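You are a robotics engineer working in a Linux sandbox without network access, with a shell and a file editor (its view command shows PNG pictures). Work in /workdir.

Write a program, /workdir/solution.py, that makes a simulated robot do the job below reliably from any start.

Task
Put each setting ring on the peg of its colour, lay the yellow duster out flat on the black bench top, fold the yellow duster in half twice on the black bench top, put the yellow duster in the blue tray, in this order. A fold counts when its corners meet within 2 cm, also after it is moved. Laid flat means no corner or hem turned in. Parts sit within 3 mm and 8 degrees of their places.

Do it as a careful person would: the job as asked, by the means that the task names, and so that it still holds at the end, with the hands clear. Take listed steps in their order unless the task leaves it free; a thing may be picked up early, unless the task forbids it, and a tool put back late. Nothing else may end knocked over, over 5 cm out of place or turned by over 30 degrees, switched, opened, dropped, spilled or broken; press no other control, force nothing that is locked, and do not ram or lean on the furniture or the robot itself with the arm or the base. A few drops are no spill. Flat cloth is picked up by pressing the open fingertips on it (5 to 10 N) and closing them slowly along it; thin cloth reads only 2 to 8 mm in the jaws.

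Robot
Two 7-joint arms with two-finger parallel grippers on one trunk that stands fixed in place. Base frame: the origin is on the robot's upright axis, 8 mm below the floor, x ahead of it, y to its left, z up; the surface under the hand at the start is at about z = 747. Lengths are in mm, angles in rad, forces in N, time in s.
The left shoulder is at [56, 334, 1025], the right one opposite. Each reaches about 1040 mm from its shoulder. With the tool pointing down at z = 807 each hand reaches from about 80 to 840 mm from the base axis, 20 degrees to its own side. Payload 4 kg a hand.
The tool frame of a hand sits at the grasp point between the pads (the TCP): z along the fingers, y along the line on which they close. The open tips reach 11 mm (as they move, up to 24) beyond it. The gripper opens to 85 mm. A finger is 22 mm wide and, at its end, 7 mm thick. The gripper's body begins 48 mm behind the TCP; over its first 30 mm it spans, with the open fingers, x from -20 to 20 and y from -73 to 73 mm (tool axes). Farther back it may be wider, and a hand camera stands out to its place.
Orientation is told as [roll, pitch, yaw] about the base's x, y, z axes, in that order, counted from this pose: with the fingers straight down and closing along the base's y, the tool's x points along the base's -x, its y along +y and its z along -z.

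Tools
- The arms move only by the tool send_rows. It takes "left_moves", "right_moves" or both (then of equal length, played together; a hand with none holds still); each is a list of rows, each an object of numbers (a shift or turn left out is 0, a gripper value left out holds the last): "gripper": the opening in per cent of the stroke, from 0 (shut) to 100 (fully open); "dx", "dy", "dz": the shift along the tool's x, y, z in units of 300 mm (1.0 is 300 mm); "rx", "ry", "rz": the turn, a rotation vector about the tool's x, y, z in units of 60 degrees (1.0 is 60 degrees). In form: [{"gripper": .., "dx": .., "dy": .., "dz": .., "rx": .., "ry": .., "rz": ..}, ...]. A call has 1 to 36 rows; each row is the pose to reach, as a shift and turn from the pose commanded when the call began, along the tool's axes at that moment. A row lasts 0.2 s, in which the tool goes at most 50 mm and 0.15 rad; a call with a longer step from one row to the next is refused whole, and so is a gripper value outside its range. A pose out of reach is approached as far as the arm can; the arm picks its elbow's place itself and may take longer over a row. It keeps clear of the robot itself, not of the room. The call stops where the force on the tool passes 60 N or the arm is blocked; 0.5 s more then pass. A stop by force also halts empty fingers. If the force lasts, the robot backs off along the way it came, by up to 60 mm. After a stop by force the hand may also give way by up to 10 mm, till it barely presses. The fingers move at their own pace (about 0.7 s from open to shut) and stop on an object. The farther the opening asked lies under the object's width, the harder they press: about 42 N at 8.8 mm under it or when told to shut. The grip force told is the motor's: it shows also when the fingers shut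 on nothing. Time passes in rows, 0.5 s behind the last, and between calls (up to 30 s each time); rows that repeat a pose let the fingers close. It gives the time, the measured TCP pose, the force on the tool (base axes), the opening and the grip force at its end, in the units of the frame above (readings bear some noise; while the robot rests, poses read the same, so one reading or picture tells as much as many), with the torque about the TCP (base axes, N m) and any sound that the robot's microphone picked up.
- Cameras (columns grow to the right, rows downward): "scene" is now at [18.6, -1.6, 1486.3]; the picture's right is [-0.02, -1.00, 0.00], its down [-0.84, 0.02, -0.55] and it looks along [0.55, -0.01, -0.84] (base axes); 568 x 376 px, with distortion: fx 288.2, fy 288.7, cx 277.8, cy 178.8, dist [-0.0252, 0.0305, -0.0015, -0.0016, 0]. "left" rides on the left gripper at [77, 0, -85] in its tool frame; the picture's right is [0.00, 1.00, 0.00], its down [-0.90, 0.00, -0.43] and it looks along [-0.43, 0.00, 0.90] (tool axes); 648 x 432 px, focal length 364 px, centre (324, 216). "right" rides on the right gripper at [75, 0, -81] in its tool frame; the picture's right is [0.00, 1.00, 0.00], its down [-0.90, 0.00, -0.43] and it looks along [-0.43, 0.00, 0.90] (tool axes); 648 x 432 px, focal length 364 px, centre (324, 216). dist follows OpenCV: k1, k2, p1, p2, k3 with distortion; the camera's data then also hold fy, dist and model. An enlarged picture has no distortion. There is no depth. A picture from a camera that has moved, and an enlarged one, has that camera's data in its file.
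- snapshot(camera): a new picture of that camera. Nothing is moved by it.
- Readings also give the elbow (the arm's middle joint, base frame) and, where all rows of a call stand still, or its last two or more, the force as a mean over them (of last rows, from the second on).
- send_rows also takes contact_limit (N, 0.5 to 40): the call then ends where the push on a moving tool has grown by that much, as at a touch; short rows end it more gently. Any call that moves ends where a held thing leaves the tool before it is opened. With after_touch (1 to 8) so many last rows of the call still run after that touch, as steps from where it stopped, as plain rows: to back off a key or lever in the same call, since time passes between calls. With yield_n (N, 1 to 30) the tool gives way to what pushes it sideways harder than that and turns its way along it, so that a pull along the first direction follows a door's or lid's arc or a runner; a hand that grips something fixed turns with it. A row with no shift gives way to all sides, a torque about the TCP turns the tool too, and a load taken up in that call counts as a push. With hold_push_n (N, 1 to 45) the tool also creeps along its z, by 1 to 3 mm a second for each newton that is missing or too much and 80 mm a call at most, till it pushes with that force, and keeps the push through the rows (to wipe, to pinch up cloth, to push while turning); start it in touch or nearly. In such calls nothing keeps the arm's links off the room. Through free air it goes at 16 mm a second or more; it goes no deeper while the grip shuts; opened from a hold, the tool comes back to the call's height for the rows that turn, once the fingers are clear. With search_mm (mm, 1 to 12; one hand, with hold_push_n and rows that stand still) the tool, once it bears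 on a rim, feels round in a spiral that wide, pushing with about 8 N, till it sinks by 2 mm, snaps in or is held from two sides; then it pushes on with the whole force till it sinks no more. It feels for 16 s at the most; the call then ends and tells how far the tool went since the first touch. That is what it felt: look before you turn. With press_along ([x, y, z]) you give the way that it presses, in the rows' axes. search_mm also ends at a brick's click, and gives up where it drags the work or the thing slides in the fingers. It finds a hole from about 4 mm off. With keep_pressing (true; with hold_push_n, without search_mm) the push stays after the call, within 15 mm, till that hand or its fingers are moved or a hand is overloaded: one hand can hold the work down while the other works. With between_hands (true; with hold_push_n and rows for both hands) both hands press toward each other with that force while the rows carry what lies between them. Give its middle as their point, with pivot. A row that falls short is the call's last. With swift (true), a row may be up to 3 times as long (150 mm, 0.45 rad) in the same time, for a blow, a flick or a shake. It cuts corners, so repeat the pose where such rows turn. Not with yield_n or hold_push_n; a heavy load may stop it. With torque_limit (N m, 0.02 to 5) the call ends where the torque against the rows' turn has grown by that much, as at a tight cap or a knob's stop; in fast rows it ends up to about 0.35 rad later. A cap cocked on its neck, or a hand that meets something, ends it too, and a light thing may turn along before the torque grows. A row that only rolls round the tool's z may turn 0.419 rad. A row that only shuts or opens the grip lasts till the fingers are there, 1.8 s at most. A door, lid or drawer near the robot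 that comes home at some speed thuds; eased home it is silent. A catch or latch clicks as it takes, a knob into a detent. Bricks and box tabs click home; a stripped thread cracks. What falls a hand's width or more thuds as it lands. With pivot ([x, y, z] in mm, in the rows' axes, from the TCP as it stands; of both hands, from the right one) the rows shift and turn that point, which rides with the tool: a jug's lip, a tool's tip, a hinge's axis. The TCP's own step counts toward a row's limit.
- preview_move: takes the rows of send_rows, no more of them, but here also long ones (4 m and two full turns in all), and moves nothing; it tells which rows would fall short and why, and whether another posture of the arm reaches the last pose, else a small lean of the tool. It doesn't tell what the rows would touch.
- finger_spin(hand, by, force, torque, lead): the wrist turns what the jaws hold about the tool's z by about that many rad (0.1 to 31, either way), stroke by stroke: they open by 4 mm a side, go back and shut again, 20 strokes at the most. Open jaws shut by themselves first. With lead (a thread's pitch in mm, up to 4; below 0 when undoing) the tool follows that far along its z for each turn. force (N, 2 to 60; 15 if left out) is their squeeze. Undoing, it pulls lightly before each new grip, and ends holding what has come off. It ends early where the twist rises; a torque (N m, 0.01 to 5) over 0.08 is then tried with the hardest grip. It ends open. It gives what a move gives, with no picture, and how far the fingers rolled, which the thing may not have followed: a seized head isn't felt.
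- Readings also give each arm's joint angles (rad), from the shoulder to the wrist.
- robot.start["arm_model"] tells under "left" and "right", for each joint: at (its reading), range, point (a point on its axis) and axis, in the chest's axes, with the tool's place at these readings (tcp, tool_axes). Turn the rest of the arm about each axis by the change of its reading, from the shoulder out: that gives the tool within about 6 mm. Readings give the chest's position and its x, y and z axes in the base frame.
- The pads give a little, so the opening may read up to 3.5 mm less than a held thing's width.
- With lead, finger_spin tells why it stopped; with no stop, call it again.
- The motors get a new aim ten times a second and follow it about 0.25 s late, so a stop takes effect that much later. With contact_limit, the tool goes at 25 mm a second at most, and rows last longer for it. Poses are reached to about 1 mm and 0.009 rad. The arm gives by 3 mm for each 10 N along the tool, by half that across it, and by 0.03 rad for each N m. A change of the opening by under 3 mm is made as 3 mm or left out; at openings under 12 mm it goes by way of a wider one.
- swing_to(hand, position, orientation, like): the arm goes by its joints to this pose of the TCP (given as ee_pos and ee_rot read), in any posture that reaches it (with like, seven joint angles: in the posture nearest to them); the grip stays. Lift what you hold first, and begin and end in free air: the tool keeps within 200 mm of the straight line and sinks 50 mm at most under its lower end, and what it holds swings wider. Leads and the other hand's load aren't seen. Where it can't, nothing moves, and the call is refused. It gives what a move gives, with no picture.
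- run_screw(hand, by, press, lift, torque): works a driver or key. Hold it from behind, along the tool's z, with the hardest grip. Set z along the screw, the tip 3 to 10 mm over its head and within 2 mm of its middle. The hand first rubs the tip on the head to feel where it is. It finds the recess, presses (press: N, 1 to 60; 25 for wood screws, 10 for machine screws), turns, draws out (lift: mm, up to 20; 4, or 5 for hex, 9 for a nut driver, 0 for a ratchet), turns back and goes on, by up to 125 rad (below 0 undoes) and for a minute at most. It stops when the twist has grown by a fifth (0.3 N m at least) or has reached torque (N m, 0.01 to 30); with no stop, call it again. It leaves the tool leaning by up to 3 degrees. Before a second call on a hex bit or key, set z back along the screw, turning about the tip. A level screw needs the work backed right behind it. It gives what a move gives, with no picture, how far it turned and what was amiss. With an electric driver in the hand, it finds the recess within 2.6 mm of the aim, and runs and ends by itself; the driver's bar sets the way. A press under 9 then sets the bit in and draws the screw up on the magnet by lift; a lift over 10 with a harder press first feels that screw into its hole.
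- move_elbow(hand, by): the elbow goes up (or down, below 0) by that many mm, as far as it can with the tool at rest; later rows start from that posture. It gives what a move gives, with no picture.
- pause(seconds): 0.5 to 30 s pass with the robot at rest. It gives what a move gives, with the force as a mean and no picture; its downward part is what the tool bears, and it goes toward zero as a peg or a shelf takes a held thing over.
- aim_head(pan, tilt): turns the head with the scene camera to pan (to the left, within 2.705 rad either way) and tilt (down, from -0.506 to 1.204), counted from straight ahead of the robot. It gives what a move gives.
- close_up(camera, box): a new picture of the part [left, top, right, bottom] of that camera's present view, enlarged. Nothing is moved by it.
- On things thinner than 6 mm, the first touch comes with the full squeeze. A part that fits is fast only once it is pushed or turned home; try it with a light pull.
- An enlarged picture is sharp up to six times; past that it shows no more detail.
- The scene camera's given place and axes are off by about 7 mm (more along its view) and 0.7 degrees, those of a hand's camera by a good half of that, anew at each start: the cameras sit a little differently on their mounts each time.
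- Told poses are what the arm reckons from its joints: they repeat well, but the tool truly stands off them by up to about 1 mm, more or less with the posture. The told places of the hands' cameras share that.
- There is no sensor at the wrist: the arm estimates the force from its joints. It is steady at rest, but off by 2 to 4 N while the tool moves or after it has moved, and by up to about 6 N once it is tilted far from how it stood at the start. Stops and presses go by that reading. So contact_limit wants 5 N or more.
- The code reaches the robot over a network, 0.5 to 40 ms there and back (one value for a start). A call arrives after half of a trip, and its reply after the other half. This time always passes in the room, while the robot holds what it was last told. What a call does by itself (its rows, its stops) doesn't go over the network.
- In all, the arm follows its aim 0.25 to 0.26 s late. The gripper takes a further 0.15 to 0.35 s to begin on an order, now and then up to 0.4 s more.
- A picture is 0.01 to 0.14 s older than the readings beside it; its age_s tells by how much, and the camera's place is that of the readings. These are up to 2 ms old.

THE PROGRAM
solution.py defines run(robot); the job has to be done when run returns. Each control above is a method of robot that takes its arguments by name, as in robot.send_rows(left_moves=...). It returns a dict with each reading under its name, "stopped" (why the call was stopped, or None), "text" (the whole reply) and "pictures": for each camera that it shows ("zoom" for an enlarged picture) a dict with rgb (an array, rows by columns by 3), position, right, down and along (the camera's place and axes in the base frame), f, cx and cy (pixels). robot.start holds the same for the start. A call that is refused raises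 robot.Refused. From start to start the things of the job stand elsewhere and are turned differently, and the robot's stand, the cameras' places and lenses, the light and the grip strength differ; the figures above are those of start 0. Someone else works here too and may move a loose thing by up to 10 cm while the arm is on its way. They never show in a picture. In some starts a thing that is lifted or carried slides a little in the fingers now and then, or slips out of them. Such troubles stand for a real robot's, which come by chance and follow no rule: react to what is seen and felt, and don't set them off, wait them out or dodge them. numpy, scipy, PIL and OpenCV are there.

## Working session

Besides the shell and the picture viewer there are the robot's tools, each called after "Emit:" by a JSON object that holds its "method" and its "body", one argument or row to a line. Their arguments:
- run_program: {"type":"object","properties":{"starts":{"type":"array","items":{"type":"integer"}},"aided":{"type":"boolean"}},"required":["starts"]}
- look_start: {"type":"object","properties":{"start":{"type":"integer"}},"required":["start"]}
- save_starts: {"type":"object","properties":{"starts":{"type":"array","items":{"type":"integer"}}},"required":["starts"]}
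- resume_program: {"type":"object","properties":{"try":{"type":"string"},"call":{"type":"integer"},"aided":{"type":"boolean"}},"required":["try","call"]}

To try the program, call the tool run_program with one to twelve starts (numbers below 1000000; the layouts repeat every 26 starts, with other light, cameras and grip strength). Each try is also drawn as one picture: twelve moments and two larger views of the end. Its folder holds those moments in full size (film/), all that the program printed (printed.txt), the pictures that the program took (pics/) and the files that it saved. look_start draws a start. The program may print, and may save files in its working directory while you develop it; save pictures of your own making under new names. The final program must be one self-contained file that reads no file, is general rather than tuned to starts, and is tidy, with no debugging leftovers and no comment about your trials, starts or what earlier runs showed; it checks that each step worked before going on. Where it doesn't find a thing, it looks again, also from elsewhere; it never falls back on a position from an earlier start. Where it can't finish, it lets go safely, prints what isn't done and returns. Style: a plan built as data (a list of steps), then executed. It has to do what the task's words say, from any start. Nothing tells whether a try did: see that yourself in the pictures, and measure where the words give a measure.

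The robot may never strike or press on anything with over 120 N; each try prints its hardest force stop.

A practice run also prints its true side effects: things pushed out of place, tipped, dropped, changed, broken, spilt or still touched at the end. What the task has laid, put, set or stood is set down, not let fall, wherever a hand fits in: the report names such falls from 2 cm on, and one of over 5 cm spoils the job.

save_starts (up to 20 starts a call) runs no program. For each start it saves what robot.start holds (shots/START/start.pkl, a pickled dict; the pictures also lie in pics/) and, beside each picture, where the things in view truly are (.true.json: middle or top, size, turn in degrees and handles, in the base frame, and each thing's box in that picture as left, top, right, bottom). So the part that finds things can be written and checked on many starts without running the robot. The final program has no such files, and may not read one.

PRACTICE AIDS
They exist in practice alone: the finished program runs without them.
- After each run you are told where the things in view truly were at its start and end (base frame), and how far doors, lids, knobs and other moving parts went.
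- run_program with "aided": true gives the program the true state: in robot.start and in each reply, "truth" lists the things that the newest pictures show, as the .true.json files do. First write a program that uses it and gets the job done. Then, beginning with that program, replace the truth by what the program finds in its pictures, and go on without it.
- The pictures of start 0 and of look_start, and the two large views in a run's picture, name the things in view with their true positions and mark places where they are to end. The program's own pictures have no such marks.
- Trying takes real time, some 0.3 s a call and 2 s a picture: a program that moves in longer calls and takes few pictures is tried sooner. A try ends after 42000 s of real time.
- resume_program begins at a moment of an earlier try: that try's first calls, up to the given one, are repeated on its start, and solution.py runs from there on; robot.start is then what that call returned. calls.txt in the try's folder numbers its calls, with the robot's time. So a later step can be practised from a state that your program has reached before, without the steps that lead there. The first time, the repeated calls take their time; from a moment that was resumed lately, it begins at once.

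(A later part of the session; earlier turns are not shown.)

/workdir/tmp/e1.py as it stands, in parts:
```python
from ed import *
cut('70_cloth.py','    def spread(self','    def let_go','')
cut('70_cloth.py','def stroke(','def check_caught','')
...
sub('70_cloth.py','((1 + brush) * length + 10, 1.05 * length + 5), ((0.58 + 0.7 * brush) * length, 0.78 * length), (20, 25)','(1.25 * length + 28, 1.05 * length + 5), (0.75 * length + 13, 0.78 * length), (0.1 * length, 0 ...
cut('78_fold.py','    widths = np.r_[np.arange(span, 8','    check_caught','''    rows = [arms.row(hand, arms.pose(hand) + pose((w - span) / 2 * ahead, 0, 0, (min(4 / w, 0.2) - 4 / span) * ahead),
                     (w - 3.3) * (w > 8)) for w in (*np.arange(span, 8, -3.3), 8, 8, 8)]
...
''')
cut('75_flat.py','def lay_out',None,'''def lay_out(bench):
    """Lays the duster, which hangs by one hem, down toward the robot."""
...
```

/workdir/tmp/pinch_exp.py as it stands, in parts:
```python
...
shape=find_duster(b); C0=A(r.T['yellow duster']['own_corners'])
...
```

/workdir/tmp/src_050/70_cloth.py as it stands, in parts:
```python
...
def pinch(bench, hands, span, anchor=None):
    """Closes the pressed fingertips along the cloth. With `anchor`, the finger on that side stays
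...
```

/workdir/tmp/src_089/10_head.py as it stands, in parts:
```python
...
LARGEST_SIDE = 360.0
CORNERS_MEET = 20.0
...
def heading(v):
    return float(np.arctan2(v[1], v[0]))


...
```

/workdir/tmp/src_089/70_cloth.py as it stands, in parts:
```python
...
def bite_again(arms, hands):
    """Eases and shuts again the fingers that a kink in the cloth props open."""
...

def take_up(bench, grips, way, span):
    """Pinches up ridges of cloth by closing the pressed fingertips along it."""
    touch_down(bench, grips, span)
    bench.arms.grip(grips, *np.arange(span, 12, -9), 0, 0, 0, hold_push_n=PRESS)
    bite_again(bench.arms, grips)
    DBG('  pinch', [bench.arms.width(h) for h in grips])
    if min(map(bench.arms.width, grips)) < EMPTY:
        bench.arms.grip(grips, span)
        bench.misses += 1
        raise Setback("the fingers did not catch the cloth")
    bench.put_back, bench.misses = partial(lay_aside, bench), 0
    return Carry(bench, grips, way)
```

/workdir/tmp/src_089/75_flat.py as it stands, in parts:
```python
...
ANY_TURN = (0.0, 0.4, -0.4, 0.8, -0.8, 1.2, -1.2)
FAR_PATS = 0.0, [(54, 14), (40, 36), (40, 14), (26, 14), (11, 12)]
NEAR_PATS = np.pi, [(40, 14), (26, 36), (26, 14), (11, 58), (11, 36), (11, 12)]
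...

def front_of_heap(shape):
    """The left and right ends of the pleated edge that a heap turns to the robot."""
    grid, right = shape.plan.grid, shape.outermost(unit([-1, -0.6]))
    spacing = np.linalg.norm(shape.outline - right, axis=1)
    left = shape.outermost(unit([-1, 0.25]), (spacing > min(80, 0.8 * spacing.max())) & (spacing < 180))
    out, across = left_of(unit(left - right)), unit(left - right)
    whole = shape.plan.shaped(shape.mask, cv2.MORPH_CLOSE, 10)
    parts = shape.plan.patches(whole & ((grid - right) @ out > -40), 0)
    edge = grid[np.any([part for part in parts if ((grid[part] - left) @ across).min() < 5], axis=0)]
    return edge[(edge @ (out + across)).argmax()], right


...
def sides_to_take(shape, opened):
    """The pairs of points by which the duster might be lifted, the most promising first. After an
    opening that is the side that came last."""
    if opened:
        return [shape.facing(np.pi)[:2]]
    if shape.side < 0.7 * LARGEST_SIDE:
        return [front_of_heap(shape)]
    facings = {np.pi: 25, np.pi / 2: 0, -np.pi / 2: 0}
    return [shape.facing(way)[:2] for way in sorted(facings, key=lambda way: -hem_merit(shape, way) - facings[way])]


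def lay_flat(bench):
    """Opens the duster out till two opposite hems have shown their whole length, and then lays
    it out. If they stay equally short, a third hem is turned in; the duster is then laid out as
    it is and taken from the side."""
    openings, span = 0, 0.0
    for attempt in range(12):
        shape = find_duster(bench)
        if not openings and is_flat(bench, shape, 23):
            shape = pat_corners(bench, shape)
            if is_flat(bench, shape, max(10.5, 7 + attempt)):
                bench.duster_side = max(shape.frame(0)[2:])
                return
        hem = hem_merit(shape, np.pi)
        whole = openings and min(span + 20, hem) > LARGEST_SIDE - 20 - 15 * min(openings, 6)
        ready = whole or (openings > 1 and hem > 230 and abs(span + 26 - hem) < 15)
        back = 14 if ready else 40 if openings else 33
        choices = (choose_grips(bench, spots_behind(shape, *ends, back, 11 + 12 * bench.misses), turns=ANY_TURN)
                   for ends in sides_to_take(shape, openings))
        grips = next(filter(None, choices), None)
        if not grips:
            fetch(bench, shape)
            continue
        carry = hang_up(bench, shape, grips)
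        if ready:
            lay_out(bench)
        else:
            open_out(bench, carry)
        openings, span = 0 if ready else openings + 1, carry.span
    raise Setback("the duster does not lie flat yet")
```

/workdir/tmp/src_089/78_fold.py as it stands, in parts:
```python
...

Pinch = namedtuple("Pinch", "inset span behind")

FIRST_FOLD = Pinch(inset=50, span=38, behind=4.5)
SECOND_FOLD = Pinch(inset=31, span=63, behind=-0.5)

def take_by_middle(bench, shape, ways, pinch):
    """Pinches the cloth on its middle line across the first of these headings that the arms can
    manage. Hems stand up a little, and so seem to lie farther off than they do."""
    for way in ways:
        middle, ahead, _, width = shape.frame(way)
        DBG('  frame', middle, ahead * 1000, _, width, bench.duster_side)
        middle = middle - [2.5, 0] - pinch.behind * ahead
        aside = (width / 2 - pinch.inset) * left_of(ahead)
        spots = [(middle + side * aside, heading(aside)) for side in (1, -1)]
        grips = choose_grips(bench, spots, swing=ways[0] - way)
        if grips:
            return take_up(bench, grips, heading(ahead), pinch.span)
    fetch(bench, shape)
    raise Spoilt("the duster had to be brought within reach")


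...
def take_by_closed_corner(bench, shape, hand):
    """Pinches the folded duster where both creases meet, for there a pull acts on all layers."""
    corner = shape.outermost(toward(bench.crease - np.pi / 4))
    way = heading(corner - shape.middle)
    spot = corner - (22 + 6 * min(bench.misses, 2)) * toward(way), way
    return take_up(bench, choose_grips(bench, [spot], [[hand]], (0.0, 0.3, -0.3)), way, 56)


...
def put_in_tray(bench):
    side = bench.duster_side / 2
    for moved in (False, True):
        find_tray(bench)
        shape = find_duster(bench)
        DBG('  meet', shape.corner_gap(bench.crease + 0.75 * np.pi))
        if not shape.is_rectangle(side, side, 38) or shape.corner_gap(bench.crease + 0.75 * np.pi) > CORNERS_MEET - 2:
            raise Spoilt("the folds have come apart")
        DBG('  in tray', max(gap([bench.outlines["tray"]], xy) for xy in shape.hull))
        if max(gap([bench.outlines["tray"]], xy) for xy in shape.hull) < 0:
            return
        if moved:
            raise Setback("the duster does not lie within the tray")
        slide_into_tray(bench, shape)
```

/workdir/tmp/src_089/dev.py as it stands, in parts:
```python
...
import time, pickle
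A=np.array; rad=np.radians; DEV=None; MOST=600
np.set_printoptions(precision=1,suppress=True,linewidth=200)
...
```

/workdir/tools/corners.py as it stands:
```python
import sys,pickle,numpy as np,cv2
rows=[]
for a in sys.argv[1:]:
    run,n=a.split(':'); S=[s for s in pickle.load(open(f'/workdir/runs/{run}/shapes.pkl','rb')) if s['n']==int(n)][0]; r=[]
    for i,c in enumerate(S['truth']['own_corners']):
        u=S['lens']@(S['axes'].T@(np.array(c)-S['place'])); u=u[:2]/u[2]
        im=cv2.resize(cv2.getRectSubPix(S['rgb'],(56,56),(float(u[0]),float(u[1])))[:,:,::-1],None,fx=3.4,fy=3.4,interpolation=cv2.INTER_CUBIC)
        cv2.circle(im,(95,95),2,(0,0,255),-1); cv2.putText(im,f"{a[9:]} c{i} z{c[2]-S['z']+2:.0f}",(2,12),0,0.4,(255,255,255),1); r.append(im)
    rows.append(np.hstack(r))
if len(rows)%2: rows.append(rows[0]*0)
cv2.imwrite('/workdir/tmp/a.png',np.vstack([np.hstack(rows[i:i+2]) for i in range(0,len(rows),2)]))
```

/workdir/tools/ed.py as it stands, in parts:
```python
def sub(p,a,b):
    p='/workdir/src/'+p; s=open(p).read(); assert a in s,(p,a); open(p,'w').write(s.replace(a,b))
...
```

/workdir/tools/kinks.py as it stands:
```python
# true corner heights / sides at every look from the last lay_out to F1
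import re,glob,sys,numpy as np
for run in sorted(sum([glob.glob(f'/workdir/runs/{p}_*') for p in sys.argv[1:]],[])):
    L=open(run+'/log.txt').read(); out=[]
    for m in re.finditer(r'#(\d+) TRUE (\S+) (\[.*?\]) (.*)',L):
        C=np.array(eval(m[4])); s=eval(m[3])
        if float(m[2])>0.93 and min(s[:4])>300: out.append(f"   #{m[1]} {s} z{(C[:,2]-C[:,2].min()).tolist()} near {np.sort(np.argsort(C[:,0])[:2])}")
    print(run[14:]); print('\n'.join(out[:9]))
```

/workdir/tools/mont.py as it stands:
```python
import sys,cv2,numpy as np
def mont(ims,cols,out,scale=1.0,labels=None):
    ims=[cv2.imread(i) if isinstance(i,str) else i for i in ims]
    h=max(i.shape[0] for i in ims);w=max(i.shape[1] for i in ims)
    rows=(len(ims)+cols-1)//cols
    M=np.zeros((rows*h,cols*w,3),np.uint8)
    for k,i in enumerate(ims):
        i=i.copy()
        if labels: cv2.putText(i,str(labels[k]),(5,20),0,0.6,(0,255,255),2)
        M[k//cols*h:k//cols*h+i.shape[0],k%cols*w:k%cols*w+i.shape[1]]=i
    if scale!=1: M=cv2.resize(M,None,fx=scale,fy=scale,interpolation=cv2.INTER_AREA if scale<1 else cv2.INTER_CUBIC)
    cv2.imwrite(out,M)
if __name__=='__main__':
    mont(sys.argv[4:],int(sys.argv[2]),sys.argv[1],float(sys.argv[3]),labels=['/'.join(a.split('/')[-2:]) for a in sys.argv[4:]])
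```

```bash
cd /workdir && export PYTHONPATH=$PYTHONPATH:tools; cat tools/ed.py; python3 tools/kinks.py 078 089; python3 tools/lay.py 074 078 089; python3 tools/corners.py 089_start78:169 089_start80:312 089_start93:310
```

```text
def sub(p,a,b):
    p='/workdir/src/'+p; s=open(p).read(); assert a in s,(p,a); open(p,'w').write(s.replace(a,b))
def cut(p,a,b,new):
    p='/workdir/src/'+p; s=open(p).read(); i=s.index(a); j=s.index(b,i) if b else len(s); open(p,'w').write(s[:i]+new+s[j:])
078_start55
   #137 [353, 347, 346, 345, 491, 492] z[7, 0, 0, 13] near [2 3]
   #139 [353, 347, 346, 345, 491, 492] z[7, 0, 0, 13] near [2 3]
   #148 [352, 351, 347, 346, 493, 493] z[5, 0, 0, 13] near [2 3]
   #158 [352, 354, 350, 349, 495, 498] z[5, 0, 0, 6] near [2 3]
   #160 [352, 354, 350, 349, 495, 498] z[5, 0, 0, 6] near [2 3]
   #170 [331, 350, 344, 350, 484, 488] z[5, 0, 0, 6] near [2 3]
078_start59
   #155 [347, 347, 354, 349, 498, 490] z[0, 0, 4, 1] near [0 1]
   #185 [356, 347, 342, 345, 494, 487] z[8, 0, 7, 0] near [2 3]
   #187 [356, 347, 342, 345, 494, 487] z[8, 0, 7, 0] near [2 3]
   #196 [355, 348, 343, 347, 495, 490] z[7, 1, 7, 0] near [2 3]
   #205 [355, 353, 345, 351, 500, 492] z[7, 1, 3, 0] near [2 3]
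   #207 [355, 353, 345, 351, 500, 492] z[7, 1, 3, 0] near [2 3]
   #216 [346, 352, 342, 349, 494, 487] z[7, 1, 3, 0] near [2 3]
   #261 [354, 338, 351, 338, 495, 481] z[0, 1, 4, 12] near [0 1]
   #263 [354, 338, 351, 338, 495, 481] z[0, 1, 4, 12] near [0 1]
078_start61
   #203 [354, 346, 354, 346, 498, 492] z[3, 0, 0, 0] near [2 3]
   #205 [354, 346, 354, 346, 498, 492] z[3, 0, 0, 0] near [2 3]
   #214 [353, 348, 355, 346, 499, 492] z[2, 0, 0, 0] near [2 3]
   #224 [353, 353, 354, 352, 503, 496] z[2, 0, 0, 0] near [2 3]
   #226 [353, 353, 354, 352, 503, 496] z[2, 0, 0, 0] near [2 3]
078_start62
   #169 [353, 349, 351, 348, 497, 493] z[0, 1, 0, 0] near [0 1]
   #171 [353, 349, 351, 348, 497, 493] z[0, 1, 0, 0] near [0 1]
   #180 [354, 353, 349, 350, 499, 495] z[0, 0, 0, 0] near [0 1]
   #189 [354, 355, 349, 354, 502, 497] z[0, 0, 0, 0] near [0 1]
   #191 [354, 355, 349, 354, 502, 497] z[0, 0, 0, 0] near [0 1]
078_start64
   #135 [352, 344, 352, 344, 494, 490] z[8, 0, 0, 0] near [2 3]
   #137 [352, 344, 352, 344, 494, 490] z[8, 0, 0, 0] near [2 3]
   #146 [352, 345, 352, 344, 494, 491] z[7, 0, 0, 0] near [2 3]
   #155 [352, 350, 351, 349, 497, 494] z[7, 0, 0, 0] near [2 3]
   #157 [352, 350, 351, 349, 497, 494] z[7, 0, 0, 0] near [2 3]
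078_start65
   #245 [336, 345, 333, 354, 485, 483] z[3, 0, 0, 0] near [1 2]
   #278 [325, 341, 344, 348, 494, 466] z[0, 12, 10, 0] near [0 3]
   #309 [326, 348, 347, 354, 496, 476] z[10, 0, 0, 4] near [1 2]
   #345 [343, 334, 351, 345, 495, 476] z[0, 9, 3, 2] near [2 3]
   #347 [343, 334, 351, 345, 495, 476] z[0, 9, 3, 2] near [2 3]
   #356 [341, 337, 351, 345, 495, 477] z[0, 8, 3, 2] near [2 3]
   #365 [341, 342, 354, 353, 499, 484] z[0, 8, 2, 1] near [2 3]
   #367 [341, 342, 354, 353, 499, 484] z[0, 8, 2, 1] near [2 3]
   #376 [339, 332, 353, 348, 492, 477] z[0, 8, 3, 1] near [2 3]
078_start66
   #143 [350, 350, 346, 344, 496, 487] z[0, 0, 0, 0] near [2 3]
   #145 [350, 350, 346, 344, 496, 487] z[0, 0, 0, 0] near [2 3]
   #154 [349, 351, 346, 345, 497, 487] z[0, 0, 0, 0] near [2 3]
   #164 [349, 352, 347, 351, 499, 490] z[0, 0, 0, 0] near [2 3]
   #166 [349, 352, 347, 351, 499, 490] z[0, 0, 0, 0] near [2 3]
   #176 [325, 350, 343, 348, 487, 480] z[0, 0, 0, 0] near [2 3]
   #343 [348, 348, 345, 333, 497, 474] z[0, 1, 6, 9] near [0 1]
   #345 [348, 348, 345, 333, 497, 474] z[0, 1, 6, 9] near [0 1]
   #354 [348, 349, 345, 334, 498, 475] z[0, 1, 4, 7] near [0 1]
078_start67
   #149 [351, 347, 346, 336, 495, 482] z[0, 0, 0, 1] near [2 3]
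   #179 [353, 349, 353, 342, 501, 487] z[3, 0, 12, 18] near [0 1]
   #181 [353, 349, 353, 342, 501, 487] z[3, 0, 12, 18] near [0 1]
   #190 [353, 351, 352, 347, 501, 491] z[3, 0, 9, 16] near [0 1]
   #199 [353, 353, 352, 349, 503, 492] z[1, 0, 9, 16] near [0 1]
   #201 [353, 353, 352, 349, 503, 492] z[1, 0, 9, 16] near [0 1]
   #398 [348, 354, 332, 344, 494, 480] z[3, 1, 0, 0] near [0 3]
   #428 [344, 342, 335, 344, 496, 468] z[0, 5, 2, 9] near [1 2]
   #430 [344, 342, 335, 344, 496, 468] z[0, 5, 2, 9] near [1 2]
078_start79

078_start84
   #155 [345, 345, 353, 349, 501, 483] z[2, 19, 0, 3] near [0 1]
   #203 [346, 355, 345, 353, 497, 492] z[2, 0, 0, 1] near [0 3]
   #205 [346, 355, 345, 353, 497, 492] z[2, 0, 0, 1] near [0 3]
   #214 [348, 353, 347, 354, 499, 492] z[2, 0, 0, 1] near [0 3]
   #224 [353, 353, 352, 354, 503, 495] z[1, 0, 0, 0] near [0 3]
   #226 [353, 353, 352, 354, 503, 495] z[1, 0, 0, 0] near [0 3]
089_start105
   #163 [349, 349, 354, 349, 499, 492] z[0, 0, 3, 2] near [0 1]
   #175 [349, 349, 354, 349, 499, 492] z[0, 0, 3, 2] near [0 1]
   #186 [350, 353, 354, 351, 499, 497] z[0, 0, 3, 2] near [0 1]
   #188 [350, 353, 354, 351, 499, 497] z[0, 0, 3, 2] near [0 1]
   #340 [350, 341, 346, 345, 493, 484] z[0, 9, 10, 1] near [2 3]
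   #353 [349, 338, 348, 351, 495, 485] z[0, 2, 10, 0] near [2 3]
   #364 [349, 338, 348, 352, 495, 485] z[0, 2, 10, 0] near [2 3]
   #376 [346, 338, 348, 352, 494, 484] z[3, 0, 13, 3] near [2 3]
   #387 [346, 338, 348, 352, 494, 484] z[3, 0, 13, 3] near [2 3]
089_start78
   #142 [353, 348, 352, 340, 495, 491] z[10, 0, 0, 0] near [2 3]
   #154 [353, 348, 352, 341, 495, 491] z[8, 0, 0, 0] near [2 3]
   #169 [353, 352, 353, 345, 498, 494] z[8, 0, 0, 0] near [2 3]
   #171 [353, 352, 353, 345, 498, 494] z[8, 0, 0, 0] near [2 3]
089_start80
   #260 [345, 351, 338, 346, 496, 481] z[0, 2, 3, 10] near [1 2]
   #272 [346, 351, 337, 345, 496, 479] z[0, 2, 3, 9] near [1 2]
   #285 [353, 352, 344, 345, 500, 485] z[0, 1, 0, 9] near [1 2]
   #298 [353, 352, 345, 345, 500, 486] z[0, 1, 0, 9] near [1 2]
   #312 [354, 353, 346, 345, 501, 487] z[0, 1, 0, 9] near [1 2]
   #314 [354, 353, 346, 345, 501, 487] z[0, 1, 0, 9] near [1 2]
   #517 [335, 345, 344, 334, 497, 463] z[15, 0, 0, 9] near [0 1]
   #529 [335, 345, 342, 335, 496, 463] z[15, 0, 0, 9] near [0 1]
   #542 [342, 351, 342, 339, 501, 470] z[7, 0, 0, 9] near [0 1]
089_start82
   #255 [353, 348, 345, 349, 497, 490] z[0, 0, 0, 0] near [2 3]
   #267 [352, 347, 345, 350, 497, 489] z[0, 0, 0, 0] near [2 3]
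   #280 [352, 350, 348, 355, 500, 493] z[0, 0, 0, 0] near [2 3]
   #282 [352, 350, 348, 355, 500, 493] z[0, 0, 0, 0] near [2 3]
   #475 [341, 349, 341, 350, 493, 485] z[0, 3, 0, 0] near [0 3]
   #487 [341, 349, 341, 350, 493, 485] z[0, 3, 0, 0] near [0 3]
   #500 [351, 349, 350, 350, 500, 491] z[0, 3, 0, 0] near [0 3]
   #502 [351, 349, 350, 350, 500, 491] z[0, 3, 0, 0] near [0 3]
089_start83
   #139 [353, 348, 349, 343, 496, 489] z[1, 0, 0, 1] near [2 3]
   #151 [354, 348, 349, 343, 496, 490] z[1, 0, 0, 1] near [2 3]
   #164 [354, 349, 350, 349, 497, 494] z[1, 0, 0, 0] near [2 3]
   #166 [354, 349, 350, 349, 497, 494] z[1, 0, 0, 0] near [2 3]
089_start86
   #198 [353, 350, 342, 348, 500, 485] z[0, 4, 6, 22] near [0 1]
   #210 [353, 350, 351, 350, 500, 494] z[0, 4, 6, 5] near [0 1]
   #223 [354, 352, 351, 351, 501, 495] z[0, 3, 6, 5] near [0 1]
   #225 [354, 352, 351, 351, 501, 495] z[0, 3, 6, 5] near [0 1]
   #435 [344, 351, 343, 346, 492, 486] z[0, 3, 2, 13] near [0 3]
   #447 [344, 350, 343, 346, 492, 486] z[0, 3, 2, 13] near [0 3]
   #464 [347, 350, 344, 347, 494, 487] z[0, 4, 3, 14] near [0 3]
   #478 [347, 350, 345, 347, 495, 487] z[0, 4, 3, 14] near [0 3]
   #495 [348, 350, 346, 347, 496, 488] z[0, 5, 4, 15] near [0 3]
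089_start89
   #139 [355, 346, 351, 344, 498, 489] z[0, 0, 0, 0] near [2 3]
   #151 [354, 346, 351, 344, 497, 489] z[0, 0, 0, 0] near [2 3]
   #164 [354, 352, 352, 352, 502, 495] z[0, 0, 0, 0] near [2 3]
   #166 [354, 352, 352, 352, 502, 495] z[0, 0, 0, 0] near [2 3]
089_start91
   #166 [332, 348, 346, 355, 492, 484] z[2, 0, 0, 0] near [1 2]
   #178 [334, 348, 346, 352, 492, 484] z[0, 0, 0, 0] near [1 2]
   #191 [349, 350, 354, 352, 497, 498] z[0, 0, 0, 0] near [1 2]
   #193 [349, 350, 354, 352, 497, 498] z[0, 0, 0, 0] near [1 2]
089_start92
   #154 [346, 348, 349, 342, 493, 487] z[5, 0, 0, 1] near [2 3]
   #167 [349, 348, 349, 341, 493, 488] z[4, 0, 0, 1] near [2 3]
   #181 [349, 352, 348, 347, 495, 492] z[4, 0, 0, 0] near [2 3]
   #183 [349, 352, 348, 347, 495, 492] z[4, 0, 0, 0] near [2 3]
089_start93
   #154 [355, 348, 345, 351, 501, 489] z[2, 2, 1, 0] near [2 3]
   #170 [354, 348, 345, 351, 501, 488] z[2, 2, 1, 0] near [2 3]
   #184 [354, 349, 347, 353, 503, 490] z[3, 3, 2, 0] near [2 3]
   #198 [354, 350, 347, 353, 503, 490] z[2, 2, 1, 0] near [2 3]
   #211 [354, 350, 347, 353, 503, 490] z[3, 3, 2, 0] near [2 3]
   #260 [346, 334, 346, 353, 495, 480] z[0, 17, 17, 0] near [1 2]
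   #272 [346, 334, 347, 352, 495, 480] z[0, 17, 17, 0] near [1 2]
   #285 [352, 343, 354, 352, 502, 489] z[0, 8, 0, 0] near [1 2]
   #297 [353, 343, 354, 351, 502, 489] z[0, 8, 0, 0] near [1 2]

74/ 27 n3 [4.0, 3.6]  pre  -4,  8   1,  1 | F2   8,-14  -8,  2   9, -9 = 23
74/ 52 n1 [4.1, 4.1]  pre  -3,  5  -3,  3 | F2   2, -1  -2,  3  -2, -1 =  6 | [3.7]  T   6,  1  -2,  3  -2, -1 =  9
74/ 53 n1 [4.4, 3.3]  pre   5,  7  -2,  3 | F2  -8, -2  -7, 18  -5,  2 = 20 | [4.4]  T   1,  2  -7, 20  -4,  4 = 22
74/ 54 n1 [3.6, 3.6]  pre   3,  5  -2,  8 | F2 -15, 12 -13, 17 -11,  6 = 22 | [3.2]  T -16, 15 -16, 17 -13,  5 = 24
74/ 56 n1 [3.6, 3.6]  pre  -8, 13   2,  4 | F2  -5,  1 -11,  7   0,  4 = 13 | [2.8]  T   3,  6 -11,  9   1,  4 = 15
74/ 57 n1 [4.0, 4.5]  pre  -7,  7   0,  5 | F2   7, -6  -5,  4  -3,  7 = 20 | [3.5]  T   6, -1  -6,  2  -2,  4 = 13
74/ 58 n1 [4.3, 3.6]  pre  -8, -1  51,  0 | F2  -1, 28 -15, 32   4,  6 = 36
74/ 60 n1 [3.5, 3.1]  pre  -6,  6   1,  4 | F2  -3,  3  -4,  4  -1,  6 =  8 | [4.3]  T  14,  7  -1,  8   0,  6 = 17
74/ 60 n3 [3.9, 6.6]  pre   6,  0 -18,  7 | F2 -12, -2 -18,  4 -20, 11 = 23 | [4.3]  T -14, 12 -20, 15 -22, 13 = 25
74/ 63 n1 [3.9, 3.2]  pre  -2,  7  -3,  2 | F2  -2,  0  -5,  7  -4, -1 = 10 | [3.7]  T   0,  5  -6,  9  -4,  0 = 11
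74/ 67 n1 [4.0, 3.6]  pre -14, 17  18, 19 | F2   2,  8 -18, 28   9, 22 = 35
78/ 55 n1 [4.1, 3.7]  pre -12, 15   0,  1 | F2  -1,  0  -1,  3  -1,  3 = 12 | [3.7]  T   2,  4  -2,  4   0,  3 = 13
78/ 59 n1 [3.9, 3.9]  pre   1,  2  -5,  4 | F2  -2,  1  -3,  4  -4,  1 =  8 | [3.1]  T   1,  7  -2,  6  -3,  2 = 11
78/ 61 n1 [4.0, 4.4]  pre -14, 10   8,  4 | F2   4, -2  -3,  3  -2, 10 = 14 | [4.0]  T  16,  3   0,  5   0,  9 = 17
78/ 62 n1 [3.6, 3.6]  pre   0,  7  -1,  1 | F2  -1, -4  -4,  2  -3,  1 =  7 | [3.1]  T   2,  3  -5,  5  -3,  1 =  8
78/ 64 n1 [4.1, 3.7]  pre -12, 16   3,  5 | F2   0,  2  -5,  4  -1,  8 =  8 | [3.7]  T   1,  6  -5,  5  -1,  6 =  9
78/ 65 n3 [4.1, 4.3]  pre  -7,  7  17, 15 | F2   1, 25 -10,  7  11, 19 = 26 | [3.6]  T   0, 18 -10,  8  11, 19 = 24
78/ 66 n1 [4.5, 3.1]  pre -12, 15   5,  3 | F2  -4, 10 -34, 39  -2,  6 = 51
78/ 66 n1 [3.8, 3.8]  pre   3,  6 -18, -2 | F2  -3, -5 -16, 17 -18, 14 = 26
78/ 84 n1 [3.5, 3.1]  pre   4,  4  -6,  4 | F2  -7,  1  -5,  5  -3,  1 = 13 | [3.1]  T  -3,  6  -4,  7  -3,  1 = 11
89/105 n1 [4.7, 4.7]  pre  -6,  0   3,  3 | F2  -3,  5  -6,  2   0,  3 =  7 | [4.7]  T  10,  7  -5,  3   2,  3 = 16
89/ 78 n1 [5.2, 3.6]  pre -10, 10   2,  2 | F2   2, 10  -8, 18   0,  3 = 20 | [4.8]  T   3, 14 -11, 17   0,  3 = 21
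89/ 80 n1 [4.4, 4.0]  pre  -5,  3  15, 13 | F2  -4,  4 -19, 16   9,  9 = 29
89/ 82 n1 [4.8, 4.8]  pre   4,  5  -6,  1 | F2 -11, -1 -10,  6  -9,  4 = 15 | [4.8]  T -12,  5  -9,  7 -11,  1 = 17
89/ 83 n1 [5.1, 4.3]  pre  -4,  2  -1,  2 | F2  -3, -2  -8, -1  -2,  4 =  9 | [3.9]  T  11,  5  -2,  3  -1,  3 = 14
89/ 86 n1 [3.5, 3.5]  pre   2,  4  -4,  2 | F2  -5, -2 -16, 19  -9,  5 = 25
89/ 86 n1 [4.1, 4.3]  pre   2,  1  -6,  0 | F2  -2,  0 -17, 14 -16, 12 = 22
89/ 89 n1 [5.3, 3.6]  pre  -9,  2   3,  2 | F2   3, -3  -4,  0   0,  3 =  8 | [3.6]  T   8,  3  -2,  2   2,  4 =  9
89/ 91 n1 [5.1, 4.1]  pre  -3,  5   5, 35 | F2   0, -2  -4,  2  -2, 13 = 16 | [4.9]  T   7,  8  -3, 11  -2, 15 = 16
89/ 92 n1 [3.9, 5.7]  pre  -9,  3   1,  5 | F2   3, -1  -6,  1  -1,  2 = 10 | [9.3]  T   4,  2  -7,  2  -1,  2 = 11
89/ 93 n1 [4.5, 3.9]  pre -14, 14   6,  5 | F2  -3,  7 -15, 17 -11, 15 = 23 | [3.9]  T   2, 12 -14, 16 -10, 15 = 21
89/ 93 n1 [3.6, 3.9]  pre   5, -4  -8, 11 | F2  -5, -3  -7,  1 -27, 33 = 43
mean  -2,  0  -7,  6  -4,  4 sd   6,  5   5,  6   6,  5 | transfer adds   5,  5   0,  2   0,  0 sd   5,  3   2,  3   1,  1
```

View /workdir/tmp/a.png

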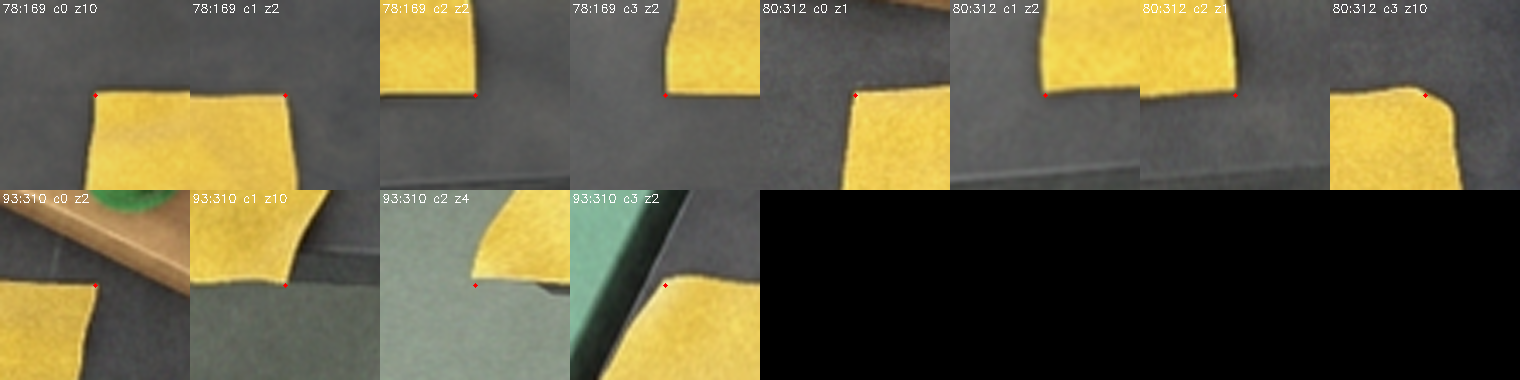

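```bash
cd /workdir; export PYTHONPATH=$PYTHONPATH:tools; for r in runs/078_* runs/089_*; do awk '/STEP put the duster/{f=1} /STEP lay|STEP see/{f=0} f' $r/log.txt | grep -E "meet|rect|bite|SETBACK" | cut -c1-110 | tr -s ' ' | tr '\n' '|' | sed "s|^|${r:5} |;s|$|\n|"; done; cat tools/flat.py | head -30; python3 tools/flat.py 089 | cut -c1-250
```

```text
078_start55 #202 meet 1.29|#202 rect [170. 177.6 182. 180. ] misfit 9.58 blunt 13.56 wavy 6.74 area 1.05|#225 meet 5.45|#225 rect [185. 168.5 172.3 177. ] misfit 11.1 blunt 10.54 wavy 7.74 area 0.98|
078_start59 #459 meet 4.74|#459 rect [182.2 181.2 183. 176.1] misfit 4.57 blunt 6.43 wavy 3.47 area 1.05|#482 meet 10.85|#482 rect [178.4 173.7 184.1 181.5] misfit 7.05 blunt 10.97 wavy 7.32 area 1.02|
078_start61 #258 meet 1.63|#258 rect [179.2 169.5 177.1 182.3] misfit 11.3 blunt 14.56 wavy 6.84 area 1.04|#281 meet 16.67|#281 rect [169.6 160.9 181.6 177.4] misfit 19.89 blunt 15.42 wavy 6.72 area 0.94|
078_start62 #222 meet 1.63|#222 rect [180.5 181.6 179.5 181.7] misfit 1.57 blunt 6.75 wavy 5.11 area 1.06|#245 meet 10.85|#245 rect [181.1 179.2 178.6 174.3] misfit 5.79 blunt 11.66 wavy 9.4 area 1.01|
078_start64 #188 meet 2.07|#188 rect [182.2 179.5 180.5 175.3] misfit 4.68 blunt 10.15 wavy 7.26 area 1.05|#211 meet 8.55|#211 rect [179.3 175.6 182.1 179.9] misfit 4.39 blunt 11.41 wavy 6.53 area 1.03|
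078_start65 #426 meet 1.68|#426 rect [181.7 180.9 183.3 175.7] misfit 4.83 blunt 7.05 wavy 5.28 area 1.05|#449 meet 14.24|#449 rect [180.3 168.2 181.4 174.1] misfit 12.38 blunt 14.55 wavy 7.95 area 0.99|
078_start84 #257 meet 1.84|#257 rect [181. 176.1 180. 179.1] misfit 3.53 blunt 8.41 wavy 6.47 area 1.06|#280 meet 9.09|#280 rect [173.3 170.5 184.3 182. ] misfit 9.1 blunt 12.06 wavy 7.38 area 1.01|
089_start105 #222 meet 10.6|#222 rect [169.1 178.5 185.2 180.1] misfit 11.69 blunt 16.8 wavy 7.87 area 1.04|#228 bite ('right', 8.8) [6.0]|#229 bite ('right', 6.0) [4.7]|#230 bite ('right', 4.7) [4.7]|#251 meet 25.12|#251 rect [179. 156.2 184.4 181.5] misfit 24.52 blunt 16.93 wavy 14.57 area 0.94|#251 SETBACK the folds have come apart|
089_start78 #206 meet 12.66|#206 rect [189.9 158.1 174.1 176.8] misfit 21.55 blunt 21.54 wavy 9.55 area 1.03|#212 bite ('right', 6.4) [4.8]|#213 bite ('right', 4.8) [4.8]|#231 meet 17.6|#231 rect [159.1 160.1 179. 194.1] misfit 20.54 blunt 26.68 wavy 11.37 area 0.99|
089_start82 #535 meet 2.07|#535 rect [182. 173.4 176.2 183.8] misfit 5.92 blunt 13.33 wavy 5.84 area 1.07|#541 bite ('right', 3.6) [4.8]|#542 bite ('right', 4.8) [3.6]|#543 bite ('right', 3.6) [4.8]|#562 meet 7.11|#562 rect [181. 165.3 164.1 185.1] misfit 15.21 blunt 18.26 wavy 9.11 area 1.0|
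089_start83 #200 meet 4.74|#200 rect [177.1 173.1 179. 182.2] misfit 5.56 blunt 14.05 wavy 9.37 area 1.07|#206 bite ('right', 3.9) [3.9]|#224 meet 17.49|#224 rect [187.2 153.7 182.2 177. ] misfit 25.02 blunt 20.26 wavy 14.35 area 0.99|
089_start89 #198 meet 2.07|#198 rect [175.6 178.5 184.2 171.6] misfit 8.21 blunt 13.66 wavy 9.63 area 1.08|#204 bite ('right', 3.9) [3.6]|#222 meet 9.52|#222 rect [169.3 165.7 176.6 180.9] misfit 14.04 blunt 14.48 wavy 9.63 area 0.95|
089_start91 #227 meet 7.24|#227 rect [174.1 175.6 178.2 177.3] misfit 4.76 blunt 8.97 wavy 7.79 area 1.04|#233 bite ('right', 4.9) [4.9]|#251 meet 17.3|#251 rect [154.7 163.8 172.7 186.7] misfit 24.17 blunt 21.39 wavy 14.21 area 1.0|
089_start92 #219 meet 6.43|#219 rect [177.2 180.1 171.1 181.5] misfit 7.19 blunt 11.32 wavy 8.53 area 1.03|#225 bite ('right', 9.3) [9.3]|#243 meet 9.83|#243 rect [180.4 172.3 167.8 180.6] misfit 10.5 blunt 12.59 wavy 7.68 area 1.0|
089_start93 #347 meet 14.4|#347 rect [178.8 173.7 174.4 179.2] misfit 7.4 blunt 17.04 wavy 15.21 area 1.02|#353 bite ('right', 3.9) [3.9]|#371 meet 24.88|#371 rect [176. 169.2 164. 171.2] misfit 17.13 blunt 25.44 wavy 18.32 area 0.97|#371 SETBACK the folds have come apart|
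# flat.py cols scale RUN[:from[:to]]...: only the free looks (hands at rest) of the lay-flat steps, labelled with what followed
import sys,re,cv2,numpy as np,os
from mont import mont
ims=[];lb=[]; s=float(sys.argv[2])
for a in sys.argv[3:]:
    p=a.split(':'); lo=int(p[1]) if len(p)>1 else 0; hi=int(p[2]) if len(p)>2 else 9999
    L=open(f'/workdir/runs/{p[0]}/log.txt').read().split('\n'); step='lay'
    for i,l in enumerate(L):
        if ' STEP ' in l: step=l.split('STEP ')[1]
        m=re.match(r'>> (\d+) close_up',l)
        if m and step.startswith('lay') and 'snapshot' in L[i-1] and lo<=int(m[1])<=hi:
            f=f'/workdir/runs/{p[0]}/v{int(m[1]):03d}.png'
            if os.path.exists(f): ims.append(cv2.resize(cv2.imread(f)[:,60:-60],None,fx=s,fy=s,interpolation=cv2.INTER_AREA)); lb.append(f"{p[0].split('start')[1]}:{m[1]}")
mont(ims,int(sys.argv[1]),'/workdir/tmp/a.png',1,lb)Traceback (most recent call last):
  File "/workdir/tools/flat.py", line 4, in <module>
    ims=[];lb=[]; s=float(sys.argv[2])
                          ~~~~~~~~^^^
IndexError: list index out of range
```

```bash
cd /workdir && export PYTHONPATH=$PYTHONPATH:tools; python3 - <<'X'
from ed import *
sub('70_cloth.py','def take_up(bench, grips, way, span):','def take_up(bench, grips, way, span, layers=1):')
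sub('70_cloth.py','    bite_again(bench.arms, grips)\n','    if layers == 1:\n        bite_again(bench.arms, grips)\n')
sub('78_fold.py','"inset span behind")','"inset span behind layers")')
sub('78_fold.py','span=38, behind=4.5)','span=38, behind=4.5, layers=1)')
sub('78_fold.py','span=63, behind=-0.5)','span=68, behind=-1.0, layers=2)')
sub('78_fold.py','heading(ahead), pinch.span)','heading(ahead), pinch.span, pinch.layers)')
sub('78_fold.py','way, 56)','way, 56, 4)')
sub('75_flat.py','back = 14 if ready else 40 if openings else 33','back = 14 if ready else 65 if openings else 33')
X
python3 tools/flat.py 10 0.38 089_start{78:0:145,80:0:262,82:0:257,83:0:141,86:0:200,89:0:141,91:0:168,92:0:156,93:0:156}
```

```text
(no output)
```

View /workdir/tmp/a.png

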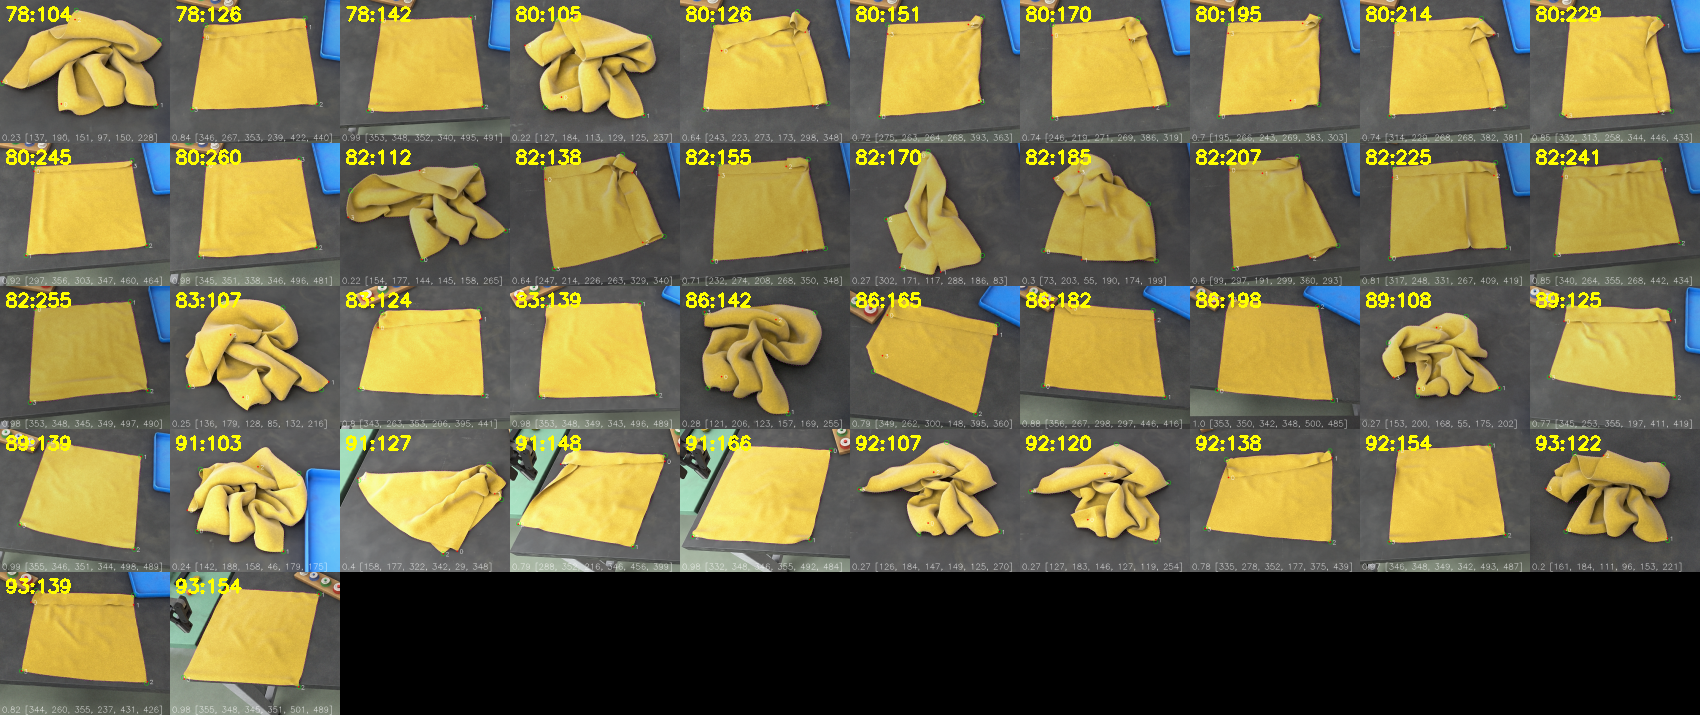

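```bash
cd /workdir; export PYTHONPATH=$PYTHONPATH:tools; python3 - <<'X'
from ed import *
sub('75_flat.py','back = 14 if ready else 65 if openings else 33','back = 14 if ready else 65 if openings or not is_heap(shape) else 33')
sub('75_flat.py','    if shape.side < 0.7 * LARGEST_SIDE:\n','    if is_heap(shape):\n')
sub('75_flat.py','def front_of_heap(shape):','def is_heap(shape):\n    return shape.side < 0.7 * LARGEST_SIDE\n\n\ndef front_of_heap(shape):')
sub('75_flat.py','FAR_PATS = 0.0, [(54, 14), (40, 36), (40, 14), (26, 14), (11, 12)]','FAR_PATS = 0.0, [(82, 14), (68, 36), (68, 14), (54, 14), (40, 14), (26, 14), (11, 12)]')
sub('78_fold.py','> CORNERS_MEET - 2:','> CORNERS_MEET + 4:')
X
sed -i 's/MOST=600/MOST=800/' src/dev.py; grep -n "back = " src/75_flat.py; grep -n "SECOND_FOLD =" src/78_fold.py; tools/full.sh
```

```text
158:        back = 14 if ready else 65 if openings or not is_heap(shape) else 33
10:SECOND_FOLD = Pinch(inset=31, span=68, behind=-1.0, layers=2)
```

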